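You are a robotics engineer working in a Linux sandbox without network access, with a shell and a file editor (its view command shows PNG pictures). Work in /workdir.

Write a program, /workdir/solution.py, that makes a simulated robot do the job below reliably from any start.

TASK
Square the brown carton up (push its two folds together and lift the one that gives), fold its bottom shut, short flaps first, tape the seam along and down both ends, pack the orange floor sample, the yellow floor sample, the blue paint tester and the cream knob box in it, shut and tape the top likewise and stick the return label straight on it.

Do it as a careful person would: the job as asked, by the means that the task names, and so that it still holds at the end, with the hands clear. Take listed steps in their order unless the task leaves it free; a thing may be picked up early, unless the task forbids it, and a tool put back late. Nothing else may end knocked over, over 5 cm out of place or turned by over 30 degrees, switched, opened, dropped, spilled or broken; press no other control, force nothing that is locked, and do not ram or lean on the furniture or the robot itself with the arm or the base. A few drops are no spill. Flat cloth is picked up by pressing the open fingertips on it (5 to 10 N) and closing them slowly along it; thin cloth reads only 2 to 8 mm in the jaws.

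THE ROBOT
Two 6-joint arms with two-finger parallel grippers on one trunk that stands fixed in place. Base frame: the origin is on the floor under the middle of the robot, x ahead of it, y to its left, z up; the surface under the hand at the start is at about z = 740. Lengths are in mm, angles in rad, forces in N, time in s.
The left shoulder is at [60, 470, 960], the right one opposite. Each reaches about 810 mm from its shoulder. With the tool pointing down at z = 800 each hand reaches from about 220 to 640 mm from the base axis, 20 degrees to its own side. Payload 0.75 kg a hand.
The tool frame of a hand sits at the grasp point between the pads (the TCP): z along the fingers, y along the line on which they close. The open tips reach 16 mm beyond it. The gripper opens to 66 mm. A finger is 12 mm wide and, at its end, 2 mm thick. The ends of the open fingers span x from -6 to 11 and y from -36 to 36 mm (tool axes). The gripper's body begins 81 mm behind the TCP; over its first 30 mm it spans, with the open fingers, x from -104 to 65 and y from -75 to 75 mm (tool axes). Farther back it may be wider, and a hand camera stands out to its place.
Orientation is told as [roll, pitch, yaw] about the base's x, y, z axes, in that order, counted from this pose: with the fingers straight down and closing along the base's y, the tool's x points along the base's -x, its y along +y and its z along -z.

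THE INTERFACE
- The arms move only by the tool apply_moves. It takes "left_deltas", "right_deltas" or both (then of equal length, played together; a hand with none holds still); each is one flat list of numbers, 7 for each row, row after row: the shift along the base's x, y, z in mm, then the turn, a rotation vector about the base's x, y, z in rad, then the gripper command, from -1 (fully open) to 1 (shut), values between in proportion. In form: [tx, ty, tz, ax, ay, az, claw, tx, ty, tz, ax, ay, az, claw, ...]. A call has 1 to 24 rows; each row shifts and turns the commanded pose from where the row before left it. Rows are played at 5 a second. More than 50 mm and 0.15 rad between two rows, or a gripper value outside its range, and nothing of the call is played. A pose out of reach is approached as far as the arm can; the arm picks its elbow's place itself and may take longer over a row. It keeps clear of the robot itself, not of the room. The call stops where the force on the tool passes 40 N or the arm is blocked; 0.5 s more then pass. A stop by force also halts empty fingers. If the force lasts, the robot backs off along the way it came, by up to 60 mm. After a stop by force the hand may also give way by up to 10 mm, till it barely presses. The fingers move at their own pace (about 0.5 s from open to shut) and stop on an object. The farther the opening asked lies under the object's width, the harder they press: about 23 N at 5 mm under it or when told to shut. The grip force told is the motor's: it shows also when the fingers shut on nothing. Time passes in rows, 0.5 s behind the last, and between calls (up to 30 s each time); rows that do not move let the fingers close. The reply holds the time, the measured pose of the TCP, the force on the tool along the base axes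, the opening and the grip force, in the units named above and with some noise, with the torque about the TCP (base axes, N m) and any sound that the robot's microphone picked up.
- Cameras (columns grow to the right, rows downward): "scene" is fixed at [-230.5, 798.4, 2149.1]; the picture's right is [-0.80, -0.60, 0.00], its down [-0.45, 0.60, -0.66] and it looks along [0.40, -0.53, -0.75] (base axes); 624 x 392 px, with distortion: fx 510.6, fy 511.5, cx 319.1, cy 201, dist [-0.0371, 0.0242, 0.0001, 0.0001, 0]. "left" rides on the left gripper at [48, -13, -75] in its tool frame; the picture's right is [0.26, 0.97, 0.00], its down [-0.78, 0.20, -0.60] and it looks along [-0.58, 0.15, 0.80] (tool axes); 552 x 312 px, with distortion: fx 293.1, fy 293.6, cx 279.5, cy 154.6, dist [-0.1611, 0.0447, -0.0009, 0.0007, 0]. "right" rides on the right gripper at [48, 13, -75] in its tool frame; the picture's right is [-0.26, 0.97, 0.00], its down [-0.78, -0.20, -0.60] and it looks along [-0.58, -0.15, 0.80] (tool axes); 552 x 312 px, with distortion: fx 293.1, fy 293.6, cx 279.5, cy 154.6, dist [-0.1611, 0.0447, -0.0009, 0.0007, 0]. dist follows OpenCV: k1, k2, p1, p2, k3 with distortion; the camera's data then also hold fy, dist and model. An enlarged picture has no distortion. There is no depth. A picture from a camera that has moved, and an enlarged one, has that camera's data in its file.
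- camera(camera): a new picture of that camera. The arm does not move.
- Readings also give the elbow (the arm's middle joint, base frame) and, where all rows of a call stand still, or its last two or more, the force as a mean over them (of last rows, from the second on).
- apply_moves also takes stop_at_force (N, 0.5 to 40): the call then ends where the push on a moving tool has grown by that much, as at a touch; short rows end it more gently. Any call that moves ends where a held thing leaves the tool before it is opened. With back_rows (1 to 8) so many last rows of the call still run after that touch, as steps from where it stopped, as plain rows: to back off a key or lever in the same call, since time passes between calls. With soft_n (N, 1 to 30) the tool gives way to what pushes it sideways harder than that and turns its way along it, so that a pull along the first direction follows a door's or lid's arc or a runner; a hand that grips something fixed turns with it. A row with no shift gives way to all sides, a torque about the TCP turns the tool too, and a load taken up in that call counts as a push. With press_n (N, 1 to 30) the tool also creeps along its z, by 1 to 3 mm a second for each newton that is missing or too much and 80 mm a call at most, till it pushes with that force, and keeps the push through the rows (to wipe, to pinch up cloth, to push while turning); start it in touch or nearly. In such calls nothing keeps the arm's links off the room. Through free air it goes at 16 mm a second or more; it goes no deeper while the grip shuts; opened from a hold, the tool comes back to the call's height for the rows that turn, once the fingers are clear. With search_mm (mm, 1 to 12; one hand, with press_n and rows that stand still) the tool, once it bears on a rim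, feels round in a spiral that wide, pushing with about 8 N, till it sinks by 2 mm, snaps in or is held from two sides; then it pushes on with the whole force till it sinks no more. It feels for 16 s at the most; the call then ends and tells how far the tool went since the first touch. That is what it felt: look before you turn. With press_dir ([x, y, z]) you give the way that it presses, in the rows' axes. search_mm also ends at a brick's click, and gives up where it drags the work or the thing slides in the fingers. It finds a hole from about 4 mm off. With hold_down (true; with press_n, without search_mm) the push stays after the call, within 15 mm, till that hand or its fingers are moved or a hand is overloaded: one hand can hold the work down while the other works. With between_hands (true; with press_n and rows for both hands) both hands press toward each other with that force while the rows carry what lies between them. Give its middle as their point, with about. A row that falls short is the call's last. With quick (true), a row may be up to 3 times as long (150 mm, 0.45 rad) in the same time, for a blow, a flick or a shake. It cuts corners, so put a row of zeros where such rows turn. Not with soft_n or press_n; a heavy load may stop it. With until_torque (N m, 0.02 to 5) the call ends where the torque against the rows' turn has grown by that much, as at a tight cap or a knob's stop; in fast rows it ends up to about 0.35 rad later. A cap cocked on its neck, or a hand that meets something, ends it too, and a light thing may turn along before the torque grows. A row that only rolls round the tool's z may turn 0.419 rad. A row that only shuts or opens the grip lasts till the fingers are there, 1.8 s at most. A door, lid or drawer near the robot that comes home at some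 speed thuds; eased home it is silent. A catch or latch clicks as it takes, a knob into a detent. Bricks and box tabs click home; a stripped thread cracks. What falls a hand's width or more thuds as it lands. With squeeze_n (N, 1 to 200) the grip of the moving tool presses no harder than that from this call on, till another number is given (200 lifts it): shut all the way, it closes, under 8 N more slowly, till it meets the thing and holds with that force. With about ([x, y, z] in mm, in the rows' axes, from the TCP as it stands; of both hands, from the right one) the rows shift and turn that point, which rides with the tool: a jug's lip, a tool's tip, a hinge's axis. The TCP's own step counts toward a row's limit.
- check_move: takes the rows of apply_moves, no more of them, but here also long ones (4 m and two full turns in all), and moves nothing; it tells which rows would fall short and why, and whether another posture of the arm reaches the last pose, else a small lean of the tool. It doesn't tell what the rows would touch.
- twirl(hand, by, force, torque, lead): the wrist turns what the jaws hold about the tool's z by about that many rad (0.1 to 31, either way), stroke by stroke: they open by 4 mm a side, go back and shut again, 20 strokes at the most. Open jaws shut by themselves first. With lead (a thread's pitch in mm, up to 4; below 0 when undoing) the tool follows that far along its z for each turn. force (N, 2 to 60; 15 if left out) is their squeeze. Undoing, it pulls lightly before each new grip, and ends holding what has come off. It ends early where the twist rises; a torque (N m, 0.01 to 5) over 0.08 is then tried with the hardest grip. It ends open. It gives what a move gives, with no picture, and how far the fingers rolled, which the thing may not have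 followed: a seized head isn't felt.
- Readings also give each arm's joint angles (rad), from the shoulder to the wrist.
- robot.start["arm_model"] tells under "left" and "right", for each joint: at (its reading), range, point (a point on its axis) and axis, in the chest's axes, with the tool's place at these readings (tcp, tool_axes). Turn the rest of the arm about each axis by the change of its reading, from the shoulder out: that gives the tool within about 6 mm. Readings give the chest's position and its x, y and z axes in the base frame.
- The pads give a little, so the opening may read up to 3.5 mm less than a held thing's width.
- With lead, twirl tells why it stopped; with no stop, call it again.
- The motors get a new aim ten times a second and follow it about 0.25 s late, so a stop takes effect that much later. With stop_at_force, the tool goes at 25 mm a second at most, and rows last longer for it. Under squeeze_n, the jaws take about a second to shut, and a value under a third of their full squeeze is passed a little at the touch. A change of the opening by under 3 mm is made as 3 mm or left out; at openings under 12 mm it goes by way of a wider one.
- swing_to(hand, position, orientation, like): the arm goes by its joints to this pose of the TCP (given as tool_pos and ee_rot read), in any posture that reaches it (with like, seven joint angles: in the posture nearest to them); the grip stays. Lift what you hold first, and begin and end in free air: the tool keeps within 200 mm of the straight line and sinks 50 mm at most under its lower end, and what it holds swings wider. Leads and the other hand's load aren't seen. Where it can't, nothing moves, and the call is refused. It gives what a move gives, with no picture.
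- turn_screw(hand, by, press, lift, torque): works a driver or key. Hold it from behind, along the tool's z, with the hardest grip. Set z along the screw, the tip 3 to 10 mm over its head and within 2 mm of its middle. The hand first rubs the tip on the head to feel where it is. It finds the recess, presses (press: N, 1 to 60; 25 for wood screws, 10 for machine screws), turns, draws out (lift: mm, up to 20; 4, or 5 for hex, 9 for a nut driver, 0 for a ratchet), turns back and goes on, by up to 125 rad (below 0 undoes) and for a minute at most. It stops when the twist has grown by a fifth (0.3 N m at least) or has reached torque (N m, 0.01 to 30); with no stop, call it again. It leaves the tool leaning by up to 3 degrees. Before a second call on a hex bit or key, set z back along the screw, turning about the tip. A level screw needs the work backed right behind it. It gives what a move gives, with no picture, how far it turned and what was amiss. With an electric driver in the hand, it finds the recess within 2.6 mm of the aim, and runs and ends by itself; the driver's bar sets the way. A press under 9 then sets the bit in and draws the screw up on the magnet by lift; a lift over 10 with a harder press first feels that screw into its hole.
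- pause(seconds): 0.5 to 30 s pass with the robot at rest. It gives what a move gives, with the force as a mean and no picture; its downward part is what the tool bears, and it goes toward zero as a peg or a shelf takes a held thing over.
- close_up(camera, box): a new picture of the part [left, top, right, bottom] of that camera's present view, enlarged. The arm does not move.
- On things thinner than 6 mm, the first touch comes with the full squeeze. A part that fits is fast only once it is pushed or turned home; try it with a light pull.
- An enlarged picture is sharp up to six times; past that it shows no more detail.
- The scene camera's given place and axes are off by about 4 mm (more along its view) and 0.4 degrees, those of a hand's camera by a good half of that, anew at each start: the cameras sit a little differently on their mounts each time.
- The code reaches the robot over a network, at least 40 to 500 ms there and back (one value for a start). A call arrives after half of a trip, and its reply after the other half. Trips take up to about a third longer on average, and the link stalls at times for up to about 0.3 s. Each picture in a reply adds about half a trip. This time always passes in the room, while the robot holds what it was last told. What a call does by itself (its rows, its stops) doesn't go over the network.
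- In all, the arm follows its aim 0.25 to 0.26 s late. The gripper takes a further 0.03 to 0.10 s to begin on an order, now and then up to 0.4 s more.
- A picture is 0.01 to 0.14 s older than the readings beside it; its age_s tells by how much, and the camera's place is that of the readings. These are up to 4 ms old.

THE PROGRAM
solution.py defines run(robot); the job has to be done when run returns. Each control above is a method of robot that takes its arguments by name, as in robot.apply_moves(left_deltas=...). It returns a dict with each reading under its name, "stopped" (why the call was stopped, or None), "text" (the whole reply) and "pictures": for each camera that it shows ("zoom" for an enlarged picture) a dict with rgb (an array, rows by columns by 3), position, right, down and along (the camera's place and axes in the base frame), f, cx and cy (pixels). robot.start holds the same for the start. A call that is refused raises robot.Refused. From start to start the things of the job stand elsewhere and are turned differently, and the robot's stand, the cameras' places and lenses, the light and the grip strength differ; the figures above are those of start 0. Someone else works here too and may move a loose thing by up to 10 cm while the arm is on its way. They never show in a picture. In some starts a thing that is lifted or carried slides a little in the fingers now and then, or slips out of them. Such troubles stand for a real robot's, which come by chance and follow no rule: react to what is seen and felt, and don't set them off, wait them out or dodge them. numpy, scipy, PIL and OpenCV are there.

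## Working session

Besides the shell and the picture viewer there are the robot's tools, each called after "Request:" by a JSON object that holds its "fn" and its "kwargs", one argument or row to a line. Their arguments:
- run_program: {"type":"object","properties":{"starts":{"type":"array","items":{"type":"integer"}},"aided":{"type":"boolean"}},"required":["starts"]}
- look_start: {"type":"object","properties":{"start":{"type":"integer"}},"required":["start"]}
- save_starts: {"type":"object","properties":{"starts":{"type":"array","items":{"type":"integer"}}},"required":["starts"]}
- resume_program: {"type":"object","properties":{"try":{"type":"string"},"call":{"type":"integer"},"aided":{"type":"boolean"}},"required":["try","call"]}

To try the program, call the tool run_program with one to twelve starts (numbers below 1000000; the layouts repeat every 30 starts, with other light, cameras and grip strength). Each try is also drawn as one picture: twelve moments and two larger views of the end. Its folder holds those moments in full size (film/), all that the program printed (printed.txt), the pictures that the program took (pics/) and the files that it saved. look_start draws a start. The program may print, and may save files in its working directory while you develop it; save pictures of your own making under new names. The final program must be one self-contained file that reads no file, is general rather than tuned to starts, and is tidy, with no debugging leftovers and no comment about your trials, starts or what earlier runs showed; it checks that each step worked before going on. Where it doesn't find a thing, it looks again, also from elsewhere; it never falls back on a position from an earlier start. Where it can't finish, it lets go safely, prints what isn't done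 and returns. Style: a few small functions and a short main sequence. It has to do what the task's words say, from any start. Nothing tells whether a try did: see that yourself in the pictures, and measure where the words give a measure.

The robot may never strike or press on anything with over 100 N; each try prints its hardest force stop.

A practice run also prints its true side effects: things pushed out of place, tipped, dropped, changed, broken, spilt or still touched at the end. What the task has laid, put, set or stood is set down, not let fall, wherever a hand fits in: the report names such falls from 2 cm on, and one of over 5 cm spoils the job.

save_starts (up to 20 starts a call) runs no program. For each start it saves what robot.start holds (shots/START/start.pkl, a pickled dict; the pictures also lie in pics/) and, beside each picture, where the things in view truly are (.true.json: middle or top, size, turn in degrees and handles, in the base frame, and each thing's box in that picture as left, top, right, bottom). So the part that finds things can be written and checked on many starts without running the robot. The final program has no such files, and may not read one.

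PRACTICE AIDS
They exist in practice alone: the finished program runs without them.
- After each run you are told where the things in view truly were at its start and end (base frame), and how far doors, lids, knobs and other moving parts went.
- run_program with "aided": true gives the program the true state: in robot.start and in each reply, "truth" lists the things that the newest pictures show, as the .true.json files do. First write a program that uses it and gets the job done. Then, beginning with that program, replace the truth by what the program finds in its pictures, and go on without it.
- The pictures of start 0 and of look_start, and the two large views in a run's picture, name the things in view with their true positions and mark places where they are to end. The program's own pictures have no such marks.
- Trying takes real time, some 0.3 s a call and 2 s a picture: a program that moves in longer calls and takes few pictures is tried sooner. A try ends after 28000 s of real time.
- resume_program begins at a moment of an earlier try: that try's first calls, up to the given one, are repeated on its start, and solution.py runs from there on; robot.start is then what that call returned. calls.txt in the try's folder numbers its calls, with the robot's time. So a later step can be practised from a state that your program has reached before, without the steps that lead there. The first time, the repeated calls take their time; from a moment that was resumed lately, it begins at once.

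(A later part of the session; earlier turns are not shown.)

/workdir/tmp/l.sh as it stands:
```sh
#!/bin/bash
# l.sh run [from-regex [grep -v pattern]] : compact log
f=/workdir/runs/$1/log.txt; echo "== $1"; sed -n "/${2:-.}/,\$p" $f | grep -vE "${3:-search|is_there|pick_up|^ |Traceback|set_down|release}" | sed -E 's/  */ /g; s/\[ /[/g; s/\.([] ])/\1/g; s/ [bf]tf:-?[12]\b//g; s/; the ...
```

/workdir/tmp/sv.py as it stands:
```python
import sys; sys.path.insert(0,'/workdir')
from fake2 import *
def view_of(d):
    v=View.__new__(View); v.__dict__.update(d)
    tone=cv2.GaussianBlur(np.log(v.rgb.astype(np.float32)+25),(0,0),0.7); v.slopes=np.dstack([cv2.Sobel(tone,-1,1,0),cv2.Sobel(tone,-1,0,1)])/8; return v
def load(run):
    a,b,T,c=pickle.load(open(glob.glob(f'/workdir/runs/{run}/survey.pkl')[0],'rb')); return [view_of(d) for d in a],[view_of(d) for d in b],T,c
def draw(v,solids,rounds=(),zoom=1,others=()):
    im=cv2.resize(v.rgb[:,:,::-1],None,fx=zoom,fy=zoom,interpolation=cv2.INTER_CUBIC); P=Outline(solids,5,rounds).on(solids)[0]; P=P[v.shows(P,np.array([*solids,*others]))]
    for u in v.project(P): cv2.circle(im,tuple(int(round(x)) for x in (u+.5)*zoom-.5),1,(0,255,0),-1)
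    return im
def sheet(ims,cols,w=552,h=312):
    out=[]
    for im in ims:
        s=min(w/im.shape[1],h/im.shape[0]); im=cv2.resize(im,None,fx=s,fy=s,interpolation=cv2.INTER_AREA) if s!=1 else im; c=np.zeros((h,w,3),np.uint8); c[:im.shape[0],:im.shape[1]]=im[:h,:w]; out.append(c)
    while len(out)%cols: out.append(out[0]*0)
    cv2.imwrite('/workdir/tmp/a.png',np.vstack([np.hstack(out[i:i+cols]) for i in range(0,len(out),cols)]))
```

```bash
cd /workdir && cat src/5_survey.py src/7_goods.py
```

```text
# ---------------------------------------------------------------- finding the things

def rest(cell):
    for arm in cell.arms:
        cell.travel(arm, rest_pose(arm))


def step_aside(cell, points):
    """Parks the arms where they hide the fewest of these points from the scene camera."""
    for arm in cell.arms:
        poses = [tip_at([260, y * arm.side, z], lean(0, tilt))
                 for y, z, tilt in grid((380, 470, 600), (900, 1000, 1100), (10, 40, 70))]
        options = [(hidden(points, cell.scene.pose[:3, 3], arm.solids(q), 10).sum(), k)
                   for k, q in enumerate(posture(arm.hand, pose) for pose in poses)
                   if joint_room(q) > 8 and arm.clearance([q], cell.obstacles(arm)) > 30]
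        cell.travel(arm, poses[min(options)[1]])


def find_flat_carton(cell):
    """Searches the whole bench, with the scene camera or else with the hands' cameras; gives the view used."""
    carton = cell.carton
    step_aside(cell, grid(range(280, 600, 40), range(-280, 200, 40), [TABLE]))
    for arm in (None, *cell.arms):
        if arm:
            cell.travel(arm, next(cell.viewpoints(arm, [430, 0, TABLE], 420, 0.8)))
        view = cell.hand_view(arm) if arm else cell.scene_view(corners(BENCH[None]))
        carton.values[:3] = 430, -60, 10
        carton.values = sweep([view], carton, Outline(carton.solids(), 25), 200, span(90, 4), 10, ())
        if locate([view], carton, 15, 6) > (0.6 if arm else 0.75):
            return
    raise Trouble("the flat carton was not found")


def varied_views(cell, arm, count):
    """Pictures of the flat carton from postures that differ as much as they can."""
    target = apply(cell.carton.pose(), [0, 40 * arm.side, 0])
    poses = list(cell.viewpoints(arm, target, 340))
    postures, chosen = np.array([posture(arm.hand, pose) for pose in poses]), [0]
    for _ in range(count - 1):
        chosen.append((np.abs(postures[:, None] - postures[chosen]) @ [2, 2, 2, 1, 1, 0.5]).min(1).argmax())
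    views = []
    for k in sorted(chosen, key=lambda k: postures[k, 3] + 0.3 * postures[k, 5]):
        cell.travel(arm, poses[k])
        views.append(cell.hand_view(arm))
    cell.travel(arm, rest_pose(arm))
    return views


def calibrate(cell, views, things):
    """Finds the joints' offsets and the cameras' errors with which all views agree on the things."""
    shapes = [thing.shape(thing.values[3:]) for thing in things]
    starts = np.cumsum([0] + [len(shape) for shape in shapes])

    def model(values):
        solids = [on_table(*place) @ shape for place, shape in zip(values[30:].reshape(-1, 3), shapes)]
        return [cell.camera_pose(view, values[:30].reshape(5, 6)) for view in views], np.concatenate(solids)

    prior = np.r_[np.zeros(30), np.ravel([thing.values[:3] for thing in things])]
    spread = np.array(2 * [1, 0.6, 0.6, 2.5, 2.5, 2.5] + 2 * [1.8, 1.8, 4, 0.25, 0.25, 0.25]
                      + [4, 4, 8, 0.4, 0.4, 0.4] + len(things) * [30, 30, 5])
    values = np.r_[cell.errors.ravel(), prior[30:]]
    solids = model(values)[1]
    outline = Outline(solids, 8, {start + k: thing.rounds[k] for start, thing in zip(starts, things) for k in thing.rounds})
    matches = [view.match(outline.on(solids), solids, 4) for view in views]
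    for tolerance in (30, 10, 3, 1) if not cell.errors.any() else ():
        values = solve(views, matches, outline, model, values, prior, spread, tolerance)
    values, fit = refine(views, outline, model, values, prior, spread, (5, 4, 3, 2, 1.5))
    cell.errors = values[:30].reshape(5, 6)
    for arm, offset in zip(cell.arms, cell.errors):
        arm.set_offset(offset)
    for thing, place in zip(things, values[30:].reshape(-1, 3)):
        thing.values[:3] = place
    return fit


def candidates(views, thing, others):
    """The few places on the bench where the views show most of a thing's colour, and little of it around."""
    xs, ys, mark = np.arange(250, 800, 7), np.arange(-620, 480, 7), thing.boxes[0]
    share = coloured(views, thing.colour, grid(xs, ys, [TABLE + mark[2, 3] + mark[2, 2]]), others)
    near, wide = (cv2.GaussianBlur(share.reshape(len(xs), -1), (0, 0), mark[1, 1] / k) for k in (10, 3.5))
    score = near - wide
    peaks = np.argwhere((score == cv2.dilate(score, np.ones((9, 9)))) & (score > 0.06))
    return [(xs[i], ys[j]) for i, j in sorted(peaks, key=lambda peak: -score[tuple(peak)])[:4]]


def likeness(views, thing, reach, turning, others):
    """Fits a thing to the three views that show it best, and tells how well its edges and its colour agree."""
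    def top():
        return apply(thing.solids()[0], grid(span(0.7, 0.35), span(0.7, 0.35), [1]))

    points = np.r_[top(), corners(thing.solids())]
    views = sorted(views, key=lambda view: -view.shows(points, others).mean()**3 * view.scale(points[0]))[:3]
    fit = locate(views, thing, reach, turning, others=others, step=4)
    return fit * min(1, 2.5 * coloured(views, thing.colour, top(), others).mean())


def find(views, thing, others):
    """Looks for a thing all over the bench; tells whether it is there."""
    best = 0.7, thing.values
    for x, y in candidates(views, thing, others):
        thing.values = np.array([x, y, 0.0])
        best = max(best, (likeness(views, thing, 20, thing.turning, others), thing.values), key=lambda entry: entry[0])
    thing.values = best[1]
    return best[0] > 0.7


def look(cell, arm, target, distance, attempt=0, side=None):
    """A picture of a point, from above or from a side; each further attempt takes it from elsewhere."""
    arm.opening = arm.opening if arm.load else OPEN
    options = cell.viewpoints(arm, target, distance, *() if side is None else (0.88, side))
    poses = list(islice(options, 12 * attempt + 1))
    if not poses:
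        raise Trouble("there is nowhere to look from")
    cell.travel(arm, poses[-1])
    return cell.hand_view(arm)


def search(cell, thing, arms, views=()):
    """Finds a thing anywhere on the bench, with more and more pictures of where it was last seen and of the rest."""
    views, others = list(views), cell.solids([thing])
    spots = [thing.values[:2]] * (thing in cell.things) + [(430, 270), (450, -400), (640, 150), (640, -200), (400, 0)]
    for attempt, (x, y) in enumerate([*spots, *spots]):
        if views and find(views, thing, others):
            return views
        arm = min(arms, key=lambda arm: -y * arm.side)
        if y * arm.side > -60:
            views.append(look(cell, arm, [x, y, TABLE + 20], 340, attempt // len(spots)))
    raise Trouble(f"the {thing.name} was not found")


def is_there(cell, thing, views, least):
    """Fits a thing to views of the place where it was last seen; it keeps its values if it is not there."""
    expected = thing.values
    others = cell.solids([other for other in cell.things if other.name == thing.name])
    there = locate(views, thing, 12, min(thing.turning, 20), others=others, step=4) > least
    thing.values = thing.values if there else expected
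    return there


def survey(cell):
    """Calibrates arms and cameras on the flat carton, then finds everything else."""
    carton = cell.carton
    for _ in range(3):
        find_flat_carton(cell)
        views = [cell.scene_view(corners(BENCH[None]))]
        pictures = [view for arm in cell.arms for view in varied_views(cell, arm, 7)]
        views += [view for view in pictures if align(view, carton.solids()) > 0.6]
        if len(views) > 11 and calibrate(cell, views, [carton]) > 0.85:
            break
        cell.errors[:] = 0
    else:
        raise Trouble("the cameras could not be calibrated")
    views += [look(cell, arm, [x, y * arm.side, TABLE], 380) for arm in cell.arms for x, y in ((640, 180), (450, 340))]
    cell.things = [carton]
    for thing in (cell.label, cell.gun, *cell.goods):
        views = search(cell, thing, cell.arms, views)
        cell.things.append(thing)
    cell.wall, cell.unexplored = min(cell.wall, cell.gun.values[1] - 180), []
    calibrate(cell, views, cell.things)


def watch_carton(cell, arms, joints, reach=30, turning=12):
    """Fits the carton, with these ranges of its joints, to fresh pictures; tells whether it fits them."""
    carton, views = cell.carton, [cell.hand_view(arm) for arm in cell.arms if arm not in arms]
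    expected = carton.values
    for attempt in range(2):
        middle = apply(carton.pose(), [0, 0, carton.height(expected[3]) + 40 * bool(carton.pitch)])
        views += [look(cell, arm, middle, 420, attempt) for arm in arms]
        if attempt:
            views.append(cell.scene_view(corners(carton.solids())))
        if locate(views, carton, reach * (1 + 2 * attempt), turning * (1 + attempt), joints, cell.solids([carton])) > 0.75:
            return True
        carton.values = expected
    return False


# ---------------------------------------------------------------- loose things

WORK_AREA = np.array([block([240, -300, 700], [600, 205, 800]), block([240, 200, 700], [420, 290, 800])])
LANES = {"orange sample": ((25,), 0), "yellow sample": ((-10, 3), 0), "knob box": ((-25,), 0), "paint tester": ((8,), 20)}
PACKING_TILT = 12
TILTS, SKEWS = (PACKING_TILT, 24, 35, 46), (0, 12, -12)


def breadth(thing):
    return 2 * halves(thing.boxes)[-1, 1]


def top_grasps(thing, tilts=(PACKING_TILT,)):
    """Tool poses across a thing's middle, in its frame."""
    point = [0, 0, max(corners(thing.boxes)[:, 2].max() - 16, 4)]
    return [tip_at(point, lean(azimuth, tilt)) for tilt in tilts for azimuth in range(0, 360, 180 if thing.turning else 20)]


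def above(pose):
    return shift(z=50) @ pose @ shift(25, 0, -20)


def choose(cell, arm, thing, grasps, place=None, skews=(0,)):
    """A grasp for which an arm has room at the thing's place, and the same as the hand comes, askew if need be."""
    place = thing.pose() if place is None else place
    opening = 22 if thing is cell.label else min(breadth(thing) + 20, OPEN)
    for skew in skews:
        for grasp in grasps:
            askew = pose_of(grasp[:3, 3], turn("z", skew)[:3, :3] @ grasp[:3, :3])
            if cell.room(arm, [place @ askew, above(place @ askew)], [thing], opening) > 3:
                return grasp, askew
    return None


def hover(cell, arm, thing, grasps, skews=(0,)):
    """Brings the hand before a thing and makes sure from there where that lies; gives a grasp and its pose."""
    for attempt in range(2):
        views = [look(cell, arm, corners(thing.solids()).mean(0), 300 if thing in (cell.gun, cell.label) else 250, attempt)]
        if not is_there(cell, thing, views, 0.8):
            search(cell, thing, [arm], views)
        choice = choose(cell, arm, thing, grasps, skews=skews)
        if choice is None:
            raise Trouble(f"the {thing.name} cannot be reached")
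        arm.opening = 22 if thing is cell.label else OPEN
        cell.travel(arm, above(thing.pose() @ choice[1]))
        if is_there(cell, copy(thing), [cell.hand_view(arm)], 0.5):
            break
    return choice[0], thing.pose() @ choice[1]


def pick_up(cell, arm, thing, grasps, skews=(0,), squeeze=10):
    """Takes a thing and lifts it a little."""
    grasp, pose = hover(cell, arm, thing, grasps, skews)
    arm.opening = min(breadth(thing) + 30, OPEN)
    cell.settle({arm: shift(z=30) @ pose})
    if cell.go(arm, pose, step=8, stop_at_force=15):
        raise Trouble(f"the fingers met something at the {thing.name}")
    cell.settle({arm: pose})
    cell.grip({arm: 0}, squeeze_n=squeeze)
    if abs(arm.width() - breadth(thing)) > 7:
        raise Trouble(f"the {thing.name} was missed")
    arm.load, arm.grasp = thing, grasp
    cell.go(arm, shift(z=45) @ pose, step=12)


def release(cell, arm, values, gap=14):
    thing, arm.load = arm.load, None
    thing.values = np.array(values, float)
    cell.grip({arm: min(breadth(thing) + gap, OPEN)}, squeeze_n=200)


def set_down(cell, arm, values):
    """Sets what the hand holds down at these values on its base."""
    pose = arm.load.pose(values) @ arm.grasp
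    cell.travel(arm, shift(z=35) @ pose, step=30)
    cell.settle({arm: shift(z=8) @ pose}, step=12)
    cell.go(arm, shift(z=-2) @ pose, step=4, free=False)
    release(cell, arm, values)
    cell.go(arm, shift(z=60) @ pose, step=15)


def is_ready(cell, thing, values=None):
    """Whether a thing lies out of the carton's way, and so that the left hand can take it for packing."""
    return apart(thing.solids(values), cell.reserved) > 0 and choose(cell, cell.left, thing, top_grasps(thing), thing.pose(values))


def parking(cell, arm):
    """A free place, far to the left, where what the hand holds will lie ready."""
    thing, others = arm.load, cell.solids([cell.carton])
    thing.base = shift(z=TABLE)
    places = sorted(grid(range(330, 660, 20), range(235, 375, 15), range(-180, 180, 30)),
                    key=lambda values: values[0] - 2 * values[1] + 0.2 * abs(values[2] - thing.values[2]))
    for gap, values in product((25, 8), places):
        solids = thing.solids(values)
        if (corners(solids)[:, 0].min() > 300 and corners(solids)[:, 1].max() < 398 and apart(solids, others) > gap
                and is_ready(cell, thing, values) and choose(cell, arm, thing, [arm.grasp], thing.pose(values))):
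            return values
    raise Trouble(f"there is no room for the {thing.name}")


def midway(cell, arm):
    """A place, on the flat carton or clear of it, where the left hand can take over what the right one holds."""
    thing, carton = arm.load, cell.carton
    for values in sorted(grid(range(340, 500, 20), range(-80, 81, 20), range(-180, 180, 20)), key=lambda values: abs(values[1])):
        on_top = (np.abs(apply(inverse(carton.pose()), corners(thing.solids(values)))[:, :2]) < [120, 175]).all()
        thing.base = shift(z=TABLE + 10 * on_top)
        if (apart(thing.solids(values), cell.solids([carton] * int(on_top))) > 25
                and choose(cell, arm, thing, [arm.grasp], thing.pose(values))
                and choose(cell, cell.left, thing, top_grasps(thing), thing.pose(values))):
            return values
    raise Trouble(f"there is no place to hand the {thing.name} over")


def nearer_arm(cell, thing):
    return cell.left if thing.values[1] > 0 else cell.right


def corridor(cell, thing):
    """The room that a thing needs to be dragged straight toward the nearer shoulder till it is in reach."""
    way = shoulder(nearer_arm(cell, thing).hand)[:2] - thing.values[:2]
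    length, width = max(np.linalg.norm(way) - 575, 0), np.linalg.norm(halves(thing.boxes)[0, :2]) * 2 + 20
    return on_table(*thing.values[:2], np.degrees(np.arctan2(way[1], way[0]))) @ upright(length / 2 + 15, 0, length + width - 30, width, 0, 60)


def draw_near(cell, arm, thing):
    """Drags a thing that lies too far off for a grasp by the shortest free way toward the shoulder."""
    top = [0, 0, corners(thing.boxes)[:, 2].max() + 2]
    hover(cell, arm, thing, [inverse(thing.pose()) @ pressing(arm, apply(thing.pose(), top))])
    start, others = apply(thing.pose(), top), cell.solids([thing])
    for move in sorted(grid(span(260, 20), span(260, 20), [0]), key=np.linalg.norm):
        moves = np.linspace([0, 0, 0], move, 6)
        if (np.hypot(*(start + move - shoulder(arm.hand))[:2]) < 585
                and all(apart(shift(*part) @ thing.solids(), others) > 9 for part in moves[2:])):
            drag(cell, {arm: start - 8 * move / (np.linalg.norm(move) + 1) + moves}, 5)
            thing.values[:2] += move[:2]
            return
    raise Trouble(f"the {thing.name} is hemmed in")


def difficulty(cell, thing):
    """0 if the left hand can take a thing, 1 if only the right one can, 2 if neither."""
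    grasps = top_grasps(thing, TILTS)
    return next((k for k, arm in enumerate(cell.arms) if choose(cell, arm, thing, grasps, skews=SKEWS)), 2)


def bring_on(cell, thing, stage):
    """Takes a thing one stage further on its way to where it lies ready."""
    if stage == 2:
        arm = nearer_arm(cell, thing)
        draw_near(cell, arm, thing)
    else:
        arm = cell.arms[stage]
        pick_up(cell, arm, thing, top_grasps(thing, TILTS), SKEWS)
        set_down(cell, arm, (parking, midway)[stage](cell, arm))
    if arm is cell.right:
        cell.travel(arm, rest_pose(arm))


def stow(cell, thing):
    """Lays a thing in its lane. The hand nearly fills the carton, so it tilts about its middle to reach a side."""
    arm, rim, (tilts, floor) = cell.left, rim_frame(cell.carton), LANES[thing.name]
    pick_up(cell, arm, thing, top_grasps(thing))

    def inside(x, tilt, z=None):
        attitude = turn("y", -tilt) @ lean(-90, PACKING_TILT)
        rail, points = apply(attitude, [-5, 0, -93]), corners(attitude @ arm.held())
        return rim @ shift(x - rail[0], -points[:, 1].mean(), floor - 96 - points[:, 2].min() if z is None else z - rail[2]) @ attitude

    side, last = np.sign(tilts[0]), [inside(0, tilt) for tilt in tilts]
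    way = [inside(x * side, 20 * side, z) for x, z in ((-35, 254), (-35, 168), (10, 138), (10, 115), (-7, 88), (-7, 61))]
    cell.travel(arm, way[0], step=30)
    cell.settle({arm: way[0]})
    cell.go(arm, *way[1:4], step=12, free=False)
    cell.go(arm, *[pose for pose in way[4:] if pose[2, 3] > last[0][2, 3] + 12], *[shift(z=8) @ pose for pose in last], last[-1],
            step=8, free=False)
    leave = shift(z=30) @ last[-1], inside(0, 0.7 * tilts[-1], 144), inside(0, 0, 234)
    release(cell, arm, thing.values, 8)
    cell.things.remove(thing)
    cell.go(arm, leave[0], step=8, free=False)
    cell.go(arm, *leave[1:], step=15)
```

```bash
cd /workdir && cat src/6_carton.py; cat build.py; ls tmp/*.py | tr '\n' ' '
```

```text
# ---------------------------------------------------------------- squaring and turning the carton

WALL, NEAR, RIGHT_FLAP, FAR, LEFT_FLAP = range(3, 8)


def blend(start, end, share):
    return stepped(start, share * step_between(start, end))


def check_pinch(cell, what, arms=None):
    if any(arm.width() < 1.2 for arm in arms or cell.arms):
        raise Trouble(f"the fingers lost the {what}")


def pressing(arm, point):
    """Fingertips on a point, leaning away from the shoulder as far as the reach asks for."""
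    x, y, _ = point - shoulder(arm.hand)
    azimuth, far = np.degrees(np.arctan2(y, x)), np.interp(np.hypot(x, y), (580, 700), (0, 1))
    return tip_at(point, lean(azimuth, 8 + 38 * far, azimuth * max(1 - 2 * far, 0)))


def drag(cell, tracks, force):
    """Presses each arm's shut fingers on the first point of its track and draws them along it."""
    paths = {arm: [pressing(arm, point) for point in track] for arm, track in tracks.items()}
    for arm, path in paths.items():
        arm.opening = 0
        cell.travel(arm, shift(z=40) @ path[0])
    cell.settle({arm: shift(z=8) @ path[0] for arm, path in paths.items()}, step=15)
    cell.move({arm: path[:1] for arm, path in paths.items()}, push={arm: [0, 0, -force] for arm in paths}, step=5, free=False)
    ways = {arm: track[-1] - track[0] for arm, track in tracks.items()}
    cell.move({arm: path[1:] for arm, path in paths.items()}, step=10, free=False, wait=2,
              push={arm: 0.4 * force * way / (np.linalg.norm(way) + 5) - [0, 0, force] for arm, way in ways.items()})
    cell.move({arm: [arm.goal] for arm in paths}, push={arm: [0, 0, -0.4 * force] for arm in paths}, free=False)
    cell.move({arm: [shift(z=50) @ arm.goal] for arm in paths}, push={arm: [0, 0, 0] for arm in paths}, step=15)


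def slide(cell, place):
    """Drags the carton, flat or shut, to a place under both hands."""
    carton = cell.carton
    way = [blend(carton.pose(), on_table(*place), share) for share in np.linspace(0, 1, 6)]
    x, y, z = (-50, 90, 109) if carton.pitch else (-60, 130, 10)
    drag(cell, {arm: [apply(pose, [x, y * arm.side, z]) for pose in way] for arm in cell.arms}, 8)
    carton.values[:3] = place


def front_frame(carton):
    """On the table under the middle of the wall on which the carton lies."""
    return carton.pose() @ shift(y=80 * sincos(carton.values[WALL])[1])


def hook_pose(front, x, z, opening=OPEN):
    return front @ tip_at([x, -80, z], lean(-8, 36, 90), -opening / 2)


def pin_pose(front, x=-116, y=-80, z=5):
    return front @ tip_at([x, y, z], lean(-8, 47, 90))


def pinch_pose(front, wall, flap=38):
    """On the raised flap of the upper long wall, when the walls stand at an angle."""
    (rise, run), (sin, cos) = sincos(flap), sincos(wall)
    return front @ tip_at([-50.5 - 45 * run, -75 - 160 * cos, 4.5 + 160 * sin + 45 * rise],
                          lean(0, 90 - flap) @ turn("x", -25) @ turn("z", 90))


def raise_flap(cell, height):
    """One hand holds the flat carton down; a finger of the other slips under its upper flap and bends that up."""
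    left, right = cell.arms
    front = front_frame(cell.carton)
    hold = front @ tip_at([32, -85, 10], lean(88, 38))

    def arc(angles):
        return [hook_pose(front, -50.5 - 66 * cos, 12 + 66 * sin, left.opening) for sin, cos in map(sincos, angles)]

    right.opening, left.opening = 24, OPEN
    cell.travel(right, shift(z=50) @ hold)
    cell.travel(left, hook_pose(front, -146, 70))
    cell.settle({right: shift(z=10) @ hold, left: hook_pose(front, -146, 20)}, step=15)
    cell.go(right, hold, push=[0, 0, -14], step=4, free=False)
    cell.settle({left: hook_pose(front, -143, height + 2)}, step=6)
    cell.go(left, hook_pose(front, -143, height), hook_pose(front, -118, height), step=4, free=False)
    cell.go(left, hook_pose(front, -118, 20), step=2, free=False)
    cell.go(left, *arc(range(10, 41, 5)), step=8, free=False)
    cell.grip({left: 26})
    cell.go(left, *arc(range(60, 101, 5)), step=8, free=False, wait=5)
    cell.go(left, *arc((85, 70, 60)), step=12, free=False)
    cell.grip({left: OPEN})
    cell.go(left, *arc((35, 25)), hook_pose(front, -140, 45), hook_pose(front, -146, 70), step=15)
    cell.go(right, shift(z=70) @ hold, push=[0, 0, 0], step=15)


def lift_wall(cell):
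    """Lifts the upper wall by its raised flap, past square, so that it springs back to square."""
    left, right = cell.arms
    front, wall = front_frame(cell.carton), cell.carton.values[WALL]
    left.opening, right.opening = 0, 40
    cell.travel(left, pin_pose(front, -135, z=45))
    cell.settle({left: pin_pose(front, z=14)}, step=12)
    cell.go(left, pin_pose(front), push=[0, 0, -10], step=4, free=False)
    cell.travel(right, pinch_pose(front, wall) @ shift(z=-50))
    cell.settle({right: pinch_pose(front, wall)}, step=12)
    cell.grip({right: 0})
    check_pinch(cell, "raised flap", [right])
    cell.go(right, *[pinch_pose(front, angle) for angle in np.linspace(wall, 107, 12)], step=10, free=False)
    cell.go(left, pin_pose(front, -128, z=17), push=[0, 0, 0], step=8)
    cell.go(left, pin_pose(front, -130, -20, 19), pin_pose(front, -130, 180, 35), pin_pose(front, -130, 250, 155))
    cell.go(right, pinch_pose(front, 118), pinch_pose(front, 130), shift(z=-6) @ pinch_pose(front, 141), step=6, free=False)
    cell.take(cell.robot.pause(seconds=8))
    cell.go(right, pinch_pose(front, 125), pinch_pose(front, 105), step=8, free=False)
    cell.grip({right: 50})
    cell.go(right, right.goal @ shift(z=-80), step=15)
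    cell.carton.values[:2], cell.carton.values[WALL] = front[:2, 3], 90


def stand_up(cell, place):
    """Takes the lying carton by its short flaps and stands it up, open end upward."""
    carton = cell.carton
    start, end = carton.pose() @ shift(z=83), on_table(*place)
    carton.pitch = 90
    end, carton.pitch = end @ shift(z=carton.height()), 0

    def pinch(arm, share, back=0):
        middle = shift(z=48 * abs(np.sin(np.pi * share))**0.6) @ blend(start, end, share) @ turn("y", 90 * share)
        return (middle @ shift(-47, 111.5 * arm.side) @ turn("z", -arm.side * (3 + share * (9 + 3 * arm.side)))
                @ shift(-54 - back, 0, 22 + 0.2 * back * (1 - share)) @ lean(0, 76))

    for arm in cell.arms:
        arm.opening = 44
        cell.travel(arm, shift(z=20) @ pinch(arm, 0, 60))
    cell.move({arm: [pinch(arm, 0, 50)] for arm in cell.arms})
    cell.settle({arm: pinch(arm, 0) for arm in cell.arms}, step=15)
    cell.grip({arm: 0 for arm in cell.arms})
    check_pinch(cell, "short flaps")
    cell.move({arm: [pinch(arm, share) for share in np.linspace(0, 1, 13)] for arm in cell.arms}, step=12, free=False)
    cell.move({arm: [shift(z=-6) @ pinch(arm, 1)] for arm in cell.arms}, step=2, free=False)
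    cell.grip({arm: 44 for arm in cell.arms})
    carton.values[:3], carton.pitch = place, 90
    cell.move({arm: [pinch(arm, 1, 55) @ turn("y", -20)] for arm in cell.arms}, step=20)


def lay_down(cell, place):
    """Squeezes the standing carton by its short walls and tips it away, so that its lower end faces the robot."""
    carton = cell.carton
    start, end = carton.pose(), on_table(*place)

    def middle(share):
        sin, cos = sincos(90 * share)
        return blend(start, end, share) @ shift(z=83 * sin + 131 * cos + 8 * (0 < share < 1)) @ turn("y", 90 * share)

    def squeeze(arm, share, off=0, back=0):
        return (middle(share) @ shift(-60, arm.side * (113 + off), -12) @ turn("y", np.interp(share, (0, 0.35), (-50, -25)) - 90 * share)
                @ shift(z=back) @ tip_at([0, 0, 0], lean(-90 * arm.side, 42, -90 * arm.side), 33 * arm.side))

    shares = np.linspace(0, 1, 10)
    for arm in cell.arms:
        arm.opening, arm.contact = OPEN, TIP + [0, 33 * arm.side, 0]
        cell.travel(arm, squeeze(arm, 0, 20, 60))
    cell.settle({arm: squeeze(arm, 0, 14) for arm in cell.arms}, step=20)
    cell.move({arm: [squeeze(arm, 0)] for arm in cell.arms}, step=4, free=False)
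    cell.move({arm: [squeeze(arm, share) for share in (0, 0, *shares)] for arm in cell.arms}, step=10, free=False,
              push={arm: [-7 * arm.side * middle(share)[:3, 1] for share in (0, 0, *shares)] for arm in cell.arms})
    cell.move({arm: [shift(z=-5) @ squeeze(arm, 1)] for arm in cell.arms}, step=3, free=False)
    carton.values, carton.pitch, carton.sealed = np.r_[place, 180 - carton.values[WALL], 0, 0, 0, 0], 0, True
    cell.move({arm: [squeeze(arm, 1, 5), squeeze(arm, 1, 20), shift(z=90) @ squeeze(arm, 1, 20)] for arm in cell.arms},
              push={arm: [0, 0, 0] for arm in cell.arms}, step=15)
    for arm in cell.arms:
        arm.contact = TIP


# ---------------------------------------------------------------- folding an end shut

def rim_frame(carton, place=None):
    """Between the hinges of the standing carton's upper short flaps."""
    return carton.pose(place) @ shift(z=carton.height() + 47)


def resting_on(point, normal, attitude):
    """Tool pose that rests the nearest corner of a fingertip on a surface."""
    reach = (grid((-6, 6), (-1, 1), [0]) @ attitude[:3, :3].T @ normal).min()
    return tip_at(point - reach * normal, attitude)


def fold_short_flaps(cell):
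    """Both hands bend the short flaps well past shut, so that they spring back to shut."""
    rim, angles = rim_frame(cell.carton), range(0, 161, 10)

    def outward(arm, angle):
        sin, cos = sincos(angle)
        return np.array([0, arm.side * cos, sin])

    def finger(arm, angle, radius=None, off=0):
        (sin, cos), radius = sincos(angle), radius or np.interp(angle, (60, 150), (48, 36))
        point = [0, arm.side * (110 - radius * sin), radius * cos] + (3 + off) * outward(arm, angle)
        attitude = lean(-90 * arm.side, np.interp(angle, (0, 90, 130), (42, 28, 21)), -90 * arm.side)
        return rim @ resting_on(point, outward(arm, angle), attitude) @ shift(y=34 * arm.side)

    for arm in cell.arms:
        arm.opening, arm.contact = OPEN, TIP - [0, 34 * arm.side, 0]
        cell.travel(arm, finger(arm, 0, 105, 45))
    cell.move({arm: [finger(arm, 0, 48, 30), finger(arm, 0, 48, 12)] for arm in cell.arms})
    cell.move({arm: [finger(arm, angle) for angle in angles] for arm in cell.arms}, step=6, free=False, wait=10,
              push={arm: [-np.interp(angle, (0, 50, 100, 160), (2, 3.5, 4.5, 7)) * rim[:3, :3] @ outward(arm, angle)
                          for angle in angles] for arm in cell.arms})
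    cell.move({arm: [finger(arm, angle) for angle in (140, 120, 100, 80, 55)] for arm in cell.arms},
              push={arm: [0, 0, 0] for arm in cell.arms}, step=10)
    cell.carton.values[[RIGHT_FLAP, LEFT_FLAP]] = 90
    cell.move({arm: [finger(arm, 55, 45, 80)] for arm in cell.arms})
    for arm in cell.arms:
        arm.contact = TIP


def long_flap(rim, side, angle):
    """The hinge frame of the near (side 1) or the far (side -1) flap, with z along the flap."""
    return rim @ shift(-80 * side, 0, 3.5) @ turn("y", side * angle)


def corner_pose(rim, arm, angle, back=0):
    """The left hand on the near flap's left corner, or the right hand on the far flap's right one."""
    return (long_flap(rim, arm.side, angle) @ shift(-1.5 * arm.side, 84 * arm.side, 60)
            @ lean(-90 * arm.side, 50 - 5 * arm.side, 90 - 90 * arm.side) @ shift(z=-back))


def holding_pose(rim, angle, off=0):
    """A finger of the left hand on the near flap; at 90 degrees the other one lies on the far flap."""
    point = apply(long_flap(rim, 1, angle), [-3 - off, 58, np.interp(angle, (40, 90), (52, 47))])
    attitude = pose_of([0, 0, 0], rim[:3, :3]) @ lean(-90, 45)
    return tip_at(point, attitude, -33) @ shift(-np.interp(angle, (20, 90), (0, 6)))


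def fold_long_flaps(cell, place):
    """Carries the carton to a place by its long flaps and folds them; the left hand stays, holding both shut."""
    (left, right), carton = cell.arms, cell.carton
    start, rim = rim_frame(carton), rim_frame(carton, place)
    angles = {left: (carton.values[NEAR], 66), right: (carton.values[FAR], 40)}
    paths = {arm: [corner_pose(shift(z=6 * abs(np.sin(np.pi * share))**0.5) @ blend(start, rim, share), arm,
                               np.interp(share, (0, 1), angles[arm])) for share in np.linspace(0, 1, 10)] for arm in cell.arms}
    for arm, path in paths.items():
        arm.opening = 50
        cell.travel(arm, path[0] @ shift(z=-70))
    cell.settle({arm: path[0] for arm, path in paths.items()}, step=15)
    cell.grip({left: 0, right: 0})
    check_pinch(cell, "long flaps")
    cell.move(paths, step=8, free=False, wait=10)
    carton.values[:3] = place
    cell.move({left: [corner_pose(rim, left, angle) for angle in (52, 42, 34)],
               right: [corner_pose(rim, right, angle) for angle in (46, 58, 70)]}, step=8, free=False)
    check_pinch(cell, "long flaps")
    cell.grip({left: 24})
    cell.settle({right: shift(z=-3) @ corner_pose(rim, right, 70)}, step=8)
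    cell.go(left, corner_pose(rim, left, 34, 60), shift(z=50) @ corner_pose(rim, left, 34, 70))
    left.opening, left.contact = OPEN, TIP - [0, 33, 0]
    cell.travel(left, shift(z=70) @ holding_pose(rim, 10, 6), [carton])
    cell.go(left, holding_pose(rim, 10, 6))
    part = 20, 30, 40, 50, 58
    cell.go(left, *[holding_pose(rim, angle) for angle in part], step=6, free=False,
            push=[rim[:3, :3] @ [np.interp(angle, (20, 50), (0, 1.5)), 0, np.interp(angle, (20, 60), (0, -2))] for angle in part])
    if np.linalg.norm((left.pose() - left.goal)[:3, 3]) > 15:
        raise Trouble("the near flap does not give")
    left.contact, right.opening = TIP, 28
    cell.go(right, corner_pose(rim, right, 65), wait=3, free=False)
    cell.go(right, shift(*rim[:3, :3] @ [0, -65, 15]) @ right.goal, step=12)
    carton.values[[NEAR, FAR]] = 90
    press_shut(cell, 70, 80)


def press_shut(cell, *angles):
    """The left hand takes the long flaps through their last degrees, and stays there holding both."""
    arm, rim = cell.left, rim_frame(cell.carton)
    cell.go(arm, *[holding_pose(rim, angle) for angle in (*angles, 90)], step=5, free=False,
            push=[[0, 0, -force] for force in np.interp((*angles, 90), (70, 80, 90), (6, 9, 16))])
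    if abs(arm.pose() - arm.goal)[2, 3] > 12:
        raise Trouble("the long flaps did not shut")
"""build.py [final]: src/*.py -> prog.py, and solution.py (with the practice harness unless final)"""
import glob,sys
text=''.join(open(f).read() for f in sorted(glob.glob('/workdir/src/*.py')))
open('/workdir/prog.py','w').write(text)
if 'final' in sys.argv: open('/workdir/solution.py','w').write(text)
elif len(sys.argv)>1: open('/workdir/solution.py','w').write(text+'\n\n'+open('/workdir/harness.py').read()+'\n'+open(sys.argv[1]).read())
tmp/c1.py tmp/c2.py tmp/cal.py tmp/cal2.py tmp/col.py tmp/e.py tmp/e0.py tmp/e1.py tmp/ed.py tmp/f.py tmp/fitk.py tmp/fitplat.py tmp/g.py tmp/k.py tmp/lay.py tmp/lay2.py tmp/mont.py tmp/off.py tmp/plan.py tmp/plans.py tmp/rect.py tmp/rv.py tmp/sheet.py tmp/sv.py tmp/t.py tmp/t1.py tmp/t10.py tmp/t11.py tmp/t12.py tmp/t13.py tmp/t14.py tmp/t15.py tmp/t16.py tmp/t17.py tmp/t18.py tmp/t19.py tmp/t2.py tmp/t20.py tmp/t21.py tmp/t22.py tmp/t23.py tmp/t24.py tmp/t25.py tmp/t26.py tmp/t27.py tmp/t28.py tmp/t29.py tmp/t3.py tmp/t30.py tmp/t31.py tmp/t32.py tmp/t4.py tmp/t5.py tmp/t6.py tmp/t7.py tmp/t8.py tmp/t9.py tmp/x1.py tmp/x2.py tmp/x3.py 
```

```bash
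cd /workdir && cat harness.py; cat tmp/ed.py; cat tmp/tr.sh; cat tmp/rv.py
```

```text
# ================================================================ practice harness (not part of the final program)
import pickle, os, glob, sys, time, traceback
np.set_printoptions(precision=0, suppress=True, linewidth=200)
NAMES = {'label': 'return label', 'tape gun': 'red tape gun', 'orange sample': 'orange floor sample', 'yellow sample': 'yellow floor sample',
         'knob box': 'cream knob box', 'paint tester': 'blue paint tester'}
LOG = open('log.txt', 'w', buffering=1)
SPY = CELL = None
def log(*a): print('%d/%.0f' % (SPY.calls, SPY.t), *a, file=LOG)


class Spy:
    def __init__(s, robot):
        s.robot, s.start, s.T, s.calls, s.t = robot, robot.start, {}, 0, robot.start.get('time_s', 0)
        s.Refused = robot.Refused; s.note(robot.start)

    def note(s, r):
        s.now = {t['name']: t for t in r.get('truth', [])}; s.T.update(s.now); s.t = r.get('time_s', s.t); return r

    def __getattr__(s, name):
        def call(**k):
            s.calls += 1; r = s.note(getattr(s.robot, name)(**k))
            if r.get('stopped'): log('!!', r['stopped'][:150], where())
            for line in r.get('text', '').split('\n'):
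                if 'heard' in line and 'rip' not in line or 'out of reach' in line: log('  ~', line[:150], where())
            return r
        return call


def where():
    return [f'{f.name}:{f.lineno}' for f in traceback.extract_stack() if f.filename == __file__ and f.lineno < FIRST_LINE and f.name not in ('move', 'go', 'until', 'run')][-2:]
FIRST_LINE = open(__file__).read().split('# =========')[0].count('\n')


def state():
    c = SPY.T.get('brown carton', {})
    return '%s %s/%s ' % (np.array(c.get('centre', [])), c.get('yaw'), c.get('tilt')) + ' '.join(
        '%s:%.0f' % (''.join(w[0] for w in n[13:].split()), t['now']) for n, t in sorted(SPY.T.items()) if 'now' in t and abs(t['now']) > 0.9 and 'back wall' not in n and 'right wall' not in n)


def true_values(th):
    t = SPY.T.get(NAMES[th.name])
    if not t: return np.zeros(3)
    P = on_table(*t['centre'][:2], t['yaw'] + 90 * (th.name == 'label')) @ (shift(38, 10) if 'gun' in th.name else np.eye(4))
    return np.r_[P[:2, 3], yaw_of(P)]


def miss(th):
    e = th.values[:3] - true_values(th); e[2] = (e[2] + 90) % 180 - 90 if th.turning else 0
    return e


def true_droop():
    g = SPY.T.get('red tape gun')
    if not g: return ''
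    d = np.array(g['centre']) - g['handles'][0]; d = CELL.right.pose()[:3, :3].T @ d; return 'true %.0f' % np.degrees(np.arctan2(d[2], d[0]))


def hands():
    return ' '.join('%s err%s w%.0f' % (a.hand[0], (a.pose() - a.goal)[:3, 3], a.width()) for a in CELL.arms)


def traced(name, tell):
    f = globals()[name]
    def g(*a, **k):
        try: r = f(*a, **k)
        except Trouble as e: log(name, 'TROUBLE', e); raise
        log(name, *tell(r, *a)); return r
    g.__name__ = name; globals()[name] = g


def shot(tag, *cams):
    """extra pictures, kept with their calibrated poses"""
    c = CELL.carton; box = corners(np.array([c.pose() @ upright(0, 0, 330, 440, 0, 300)]))
    views = [CELL.scene_view(box) if cam == 'scene' else CELL.hand_view(getattr(CELL, cam)) for cam in cams]
    for cam, v in zip(cams, views): cv2.imwrite('%03d_%s_%s.jpg' % (SPY.calls, tag, cam), v.rgb[:, :, ::-1])
    return views


def keep(name, views, **more):
    pickle.dump(([{k: v for k, v in view.__dict__.items() if k not in ('slopes', 'arm')} for view in views], dict(SPY.T), more), open(name + '.pkl', 'wb'))


_locate = locate
def locate(views, thing, *a, **k):
    before = thing.values.copy(); fit = _locate(views, thing, *a, **k); locate.fit, locate.values = fit, thing.values
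    if isinstance(thing, (Carton, HeldGun)) and SPY and SPY.t > 150:
        keep('%03d_%s' % (SPY.calls, type(thing).__name__), views, a=a[:3], before=before, values=thing.values, base=thing.base, fit=fit,
             pitch=getattr(thing, 'pitch', 0), sealed=getattr(thing, 'sealed', 0), others=CELL.solids([thing]))
    return fit


traced('watch_carton', lambda r, cell, *a: ('fit %.2f' % locate.fit, cell.carton.values, '|', state()))
traced('is_there', lambda r, cell, th, *a: (th.name, 'fit %.2f' % locate.fit, th.values, 'miss', miss(th)))
traced('pick_up', lambda r, cell, arm, th, *a: (th.name, hands()))
traced('set_down', lambda r, cell, arm, v: (v,))
traced('search', lambda r, cell, th, *a: (th.name, th.values, 'miss', miss(th)))
traced('survey', lambda r, cell: (cell.errors[:2].round(1).tolist(), cell.carton.values[:3], *[miss(th) for th in cell.things[1:]]))
traced('measure_gun', lambda r, cell: ('droop %.0f' % r, 'grip %.1f' % cell.reply['right_grip_force'], cell.right.width(), true_droop()))
traced('tape_shows', lambda r, cell, *a: (''.join('.#'[int(x)] for x in r),))
traced('label_shows', lambda r, cell: (r, 'fit %.2f' % locate.fit, locate.values, SPY.T['return label'] if SPY.T else ''))
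traced('release', lambda r, cell, arm, *a: ((arm.pose() - arm.goal)[:3, 3],))
traced('let_go', lambda r, cell: ())
traced('draw_near', lambda r, cell, arm, th: (th.name, th.values))
for _name in 'raise_flap lift_wall stand_up fold_short_flaps fold_long_flaps end_tape lay_down stow stick_label put_gun_back slide'.split():
    traced(_name, lambda r, cell, *a, n=_name: (shot(n, 'scene') and '', r if r is not None else '', hands(), '|', state()))


ROLLS = 1
_go = Cell.go
def go(cell, arm, *poses, **k):
    r = _go(cell, arm, *poses, **k)
    if ROLLS and arm.load is cell.gun and k.get('push') is not None:
        heard = [l[7:] for l in cell.reply['text'].split('\n') if l.startswith('heard')]; rim = inverse(rim_frame(cell.carton)); true = ''
        for cam in ('right', 'scene') if ROLLS > 1 else ():
            SPY.camera(camera=cam); g = SPY.now.get('red tape gun')
            if g:
                c = np.array(g['centre']); d = c - g['handles'][0]; d /= np.linalg.norm(d); z = (arm.pose() @ inverse(arm.grasp))[:3, 2]; z = z - d * (z @ d)
                true = apply(rim @ pose_of(c, np.column_stack([d, np.cross(z, d), z])) @ turn('z', -10.3), [141, -49.5, 0]); break
        if ROLLS > 1 and len(true):
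            c = apply(rim, SPY.T['brown carton']['centre']); true = true - [c[0] - 81.5 * np.sign(c[0]), c[1], 0]
        log('  roll', apply(rim @ arm.goal @ inverse(arm.grasp), ROLLER)[1:], 'read', apply(rim @ arm.pose() @ inverse(arm.grasp), ROLLER), true, np.array(cell.reply['right_force']) @ rim[:3, :3].T, 'w%.1f' % arm.width(), *heard)
    return r
Cell.go = go


TRACE = open('trace.txt', 'w', buffering=1)
_move = Cell.move
def move(cell, paths, **k):
    try: return _move(cell, paths, **k)
    finally: print(SPY.calls, where(), *['%s err%s w%.1f F%s q%s' % (a.hand[0], (a.pose() - a.goal)[:3, 3], a.width(), np.array(cell.reply[a.hand + '_force']), a.joints()) for a in paths], '|', state(), file=TRACE)
Cell.move = move


def checkpoint(number):
    CELL.take(SPY.pause(seconds=0.5))
    plain = lambda o, *no: {k: v for k, v in o.__dict__.items() if k not in no}
    pickle.dump(dict(cell=plain(CELL, 'robot', 'reply', 'arms', 'left', 'right', 'carton', 'things', 'scene', 'label', 'gun', 'goods'), scene=plain(CELL.scene),
                     arms=[plain(a, 'reading', 'outline', 'load') for a in CELL.arms], calls=SPY.calls, number=number, T=SPY.T, loads=[a.load and a.load.name for a in CELL.arms],
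                     things=[(plain(t, 'boxes'), t in CELL.things) for t in (CELL.carton, CELL.label, CELL.gun, *CELL.goods)]), open('ckpt_%s.pkl' % number, 'wb'))
    log('== checkpoint', number, 'after', STEPS[number - 1][0] if isinstance(number, int) else '')


def restore(path):
    d = pickle.load(open(path, 'rb')); cell = Cell.__new__(Cell); cell.__dict__.update(d['cell']); cell.robot, cell.reply = SPY, SPY.start
    cell.scene = View.__new__(View); cell.scene.__dict__.update(d['scene']); cell.arms = cell.left, cell.right = [Arm.__new__(Arm) for _ in HANDS]
    for a, v in zip(cell.arms, d['arms']):
        a.__dict__.update(v); a.reading, a.load = SPY.start, None; a.outline = Outline(a.solids(a.joints(), OPEN), 20)
    things = cell.carton, cell.label, cell.gun, *cell.goods = [Carton(), *make_things()]
    for t, (v, _) in zip(things, d['things']): t.values, t.base = v['values'], v['base']
    cell.carton.pitch, cell.carton.sealed = d['things'][0][0]['pitch'], d['things'][0][0]['sealed']
    cell.droop = getattr(cell, 'droop', 0); cell.things = [t for t, (_, on) in zip(things, d['things']) if on]; SPY.calls, SPY.T = d['calls'], d['T']
    for a, name in zip(cell.arms, d.get('loads', ())): a.load = next((t for t in things if t.name == name), None)
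    return cell, d['number']


def snap_before(name):
    f = globals()[name]
    def g(*a, **k):
        checkpoint(name + str(SPY.calls)); return f(*a, **k)
    g.__name__ = name; globals()[name] = g


def begin(robot):
    """resumes from the checkpoint whose time matches"""
    global SPY, CELL
    SPY = Spy(robot)
    CELL, first = restore(RESUME) if SPY.t > 1 else (Cell(SPY), 0)
    return CELL, first


RESUME, LAST = None, 99
def run(robot):
    cell, first = begin(robot)
    for number in range(first, min(len(STEPS), LAST)):
        try:
            STEPS[number][1](cell); checkpoint(number + 1)
        except Exception as e:
            log('STOP in', STEPS[number][0], repr(e), '' if isinstance(e, Trouble) else traceback.format_exc()[-700:]); print('STOP in', STEPS[number][0], e)
            try: shot('stop', 'scene'); let_go(cell)
            except Exception: log(traceback.format_exc())
            return
    print('done')
def sub(f,a,b,n=1):
    import glob
    f=glob.glob('/workdir/src/%s_*.py'%f)[0] if str(f).isdigit() else '/workdir/'+f
    s=open(f).read(); assert s.count(a)==n,(f,a,s.count(a)); open(f,'w').write(s.replace(a,b))
def redef(f,name,text):
    """replaces a top-level function"""
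    import glob,re
    f=glob.glob('/workdir/src/%s_*.py'%f)[0]; s=open(f).read()
    m=re.search(r'^(def|class) %s\b.*?(?=\n\n\n|\n?\Z)'%name,s,re.S|re.M); assert m,name
    open(f,'w').write(s[:m.start()]+text.strip('\n')+s[m.end():])
#!/bin/bash
# tr.sh run from to : per-move trace
awk -v a=$2 -v b=$3 '$1>=a && $1<=b' /workdir/runs/$1/trace.txt | sed -E 's/  */ /g; s/\[ /[/g; s/\.([] ])/\1/g; s/ [bf]tf:-?[12]\b//g; '"s/'//g" | cut -c1-${W:-230}
"""views of a run, from its pics/ and a checkpoint"""
from sv import *
import prog,os
def run_cell(run,ck=1):
    d=pickle.load(open(f'/workdir/runs/{run}/ckpt_{ck}.pkl','rb')); k=int(run.split('start')[1])%30; cell=Cell(Fake(k)); cell.errors=d['cell']['errors']; cell.scene.__dict__.update(d['scene'])
    things=cell.carton,cell.label,cell.gun,*cell.goods=[Carton(),*make_things()]
    for t,(v,_) in zip(things,d['things']): t.values,t.base=v['values'],v['base']
    for a,v in zip(cell.arms,d['arms']): a.mount,a.offset=v['mount'],v['offset']
    cell.things=things; cell.unexplored=[]; cell.run=run; return cell
def pic(cell,name,width=66):
    f=glob.glob(f'/workdir/runs/{cell.run}/pics/{name}*.png')[0]; j=json.load(open(f[:-3]+'json')); j['rgb']=cv2.imread(f)[:,:,::-1]; v=View(j)
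    arm=v.arm=cell.left if 'left' in f else cell.right if 'right' in f else None
    v.joints=arm and posture(arm.hand,v.told@inverse(arm.mount)); v.pose=cell.camera_pose(v,cell.errors)
    if arm: v.blockers=inverse(arm.mount)@hand_solids(arm.hand,width)[:12]
    return v
```

```bash
cd /workdir && ls runs | tail -8; W=200 tmp/l.sh 092_start11 "checkpoint 2" | head -40; W=200 tmp/l.sh 092_start5 "checkpoint 6" | head -20
```

```text
088_start14
089_start14
090_start14
091_start14
092_start11
092_start13
092_start2
092_start5
== 092_start11
187/394 == checkpoint 2 after lay the goods ready
191/400 watch_carton fit 0.97 [418 -125 -4 2 0 0 0 0] | [417 -47 742] -94.0/0 lw:2
201/419 slide l err[-0 -1 4] w0 r err[-0 2 -6] w0 | [457 58 742] -90.0/0 lw:2
205/427 watch_carton fit 0.98 [464 -20 0 2 0 0 0 0] | [457 58 742] -90.0/0 lw:2
224/464 raise_flap l err[-4 6 -11] w66 r err[-1 -1 -10] w24 | [452 46 742] -89.0/0 bbf:-37 lw:2
228/473 watch_carton fit 0.91 [460 -32 2 2 0 0 -30 0] | [452 46 742] -89.0/0 bbf:-37 lw:2
250/538 lift_wall l err[2 -5 12] w0 r err[2 2 3] w50 | [428 132 742] -91.0/0 bbf:-37 ltf:1 lw:43
256/558 watch_carton fit 0.93 [432 76 -1 44 0 0 -36 0] | [428 132 742] -91.0/0 bbf:-37 ltf:1 lw:43
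257/563 ~ left hand OOR (row 17: the arm would meet the robot's body; short by 7.0 mm and 0.0 rad) ['travel:712', 'play:649']
258/564 ~ left hand OOR (row 1: the arm would meet the robot's body; short by 21.0 mm and 0.017 rad) ['travel:712', 'play:649']
258/564 lift_wall TROUBLE a move was stopped (out of reach)
265/580 let_go
269/587 watch_carton fit 0.93 [432 75 -1 43 0 0 -36 0] | [428 132 742] -91.0/0 bbf:-37 ltf:1 lw:43
269/587 STOP in square the carton Trouble('lift wall: a move was stopped (out of reach)') 
276/599 let_go
== 092_start5
355/769 == checkpoint 6 after shut and tape the bottom
366/798 lay_down l err[-1 -3 3] w66 r err[1 -3 -7] w66 | [452 -48 945] -86.0/151 bbf:90 fbf:90 lbf:94 ltf:1 lw:88 rbf:94
377/820 watch_carton fit 0.34 [467 -40 0 90 0 0 0 0] | [452 -48 945] -86.0/151 bbf:90 btf:3 fbf:90 lbf:94 ltf:1 lw:88 rbf:94
377/820 STOP in turn it over Trouble('the carton is not as expected') 
386/844 let_go
```

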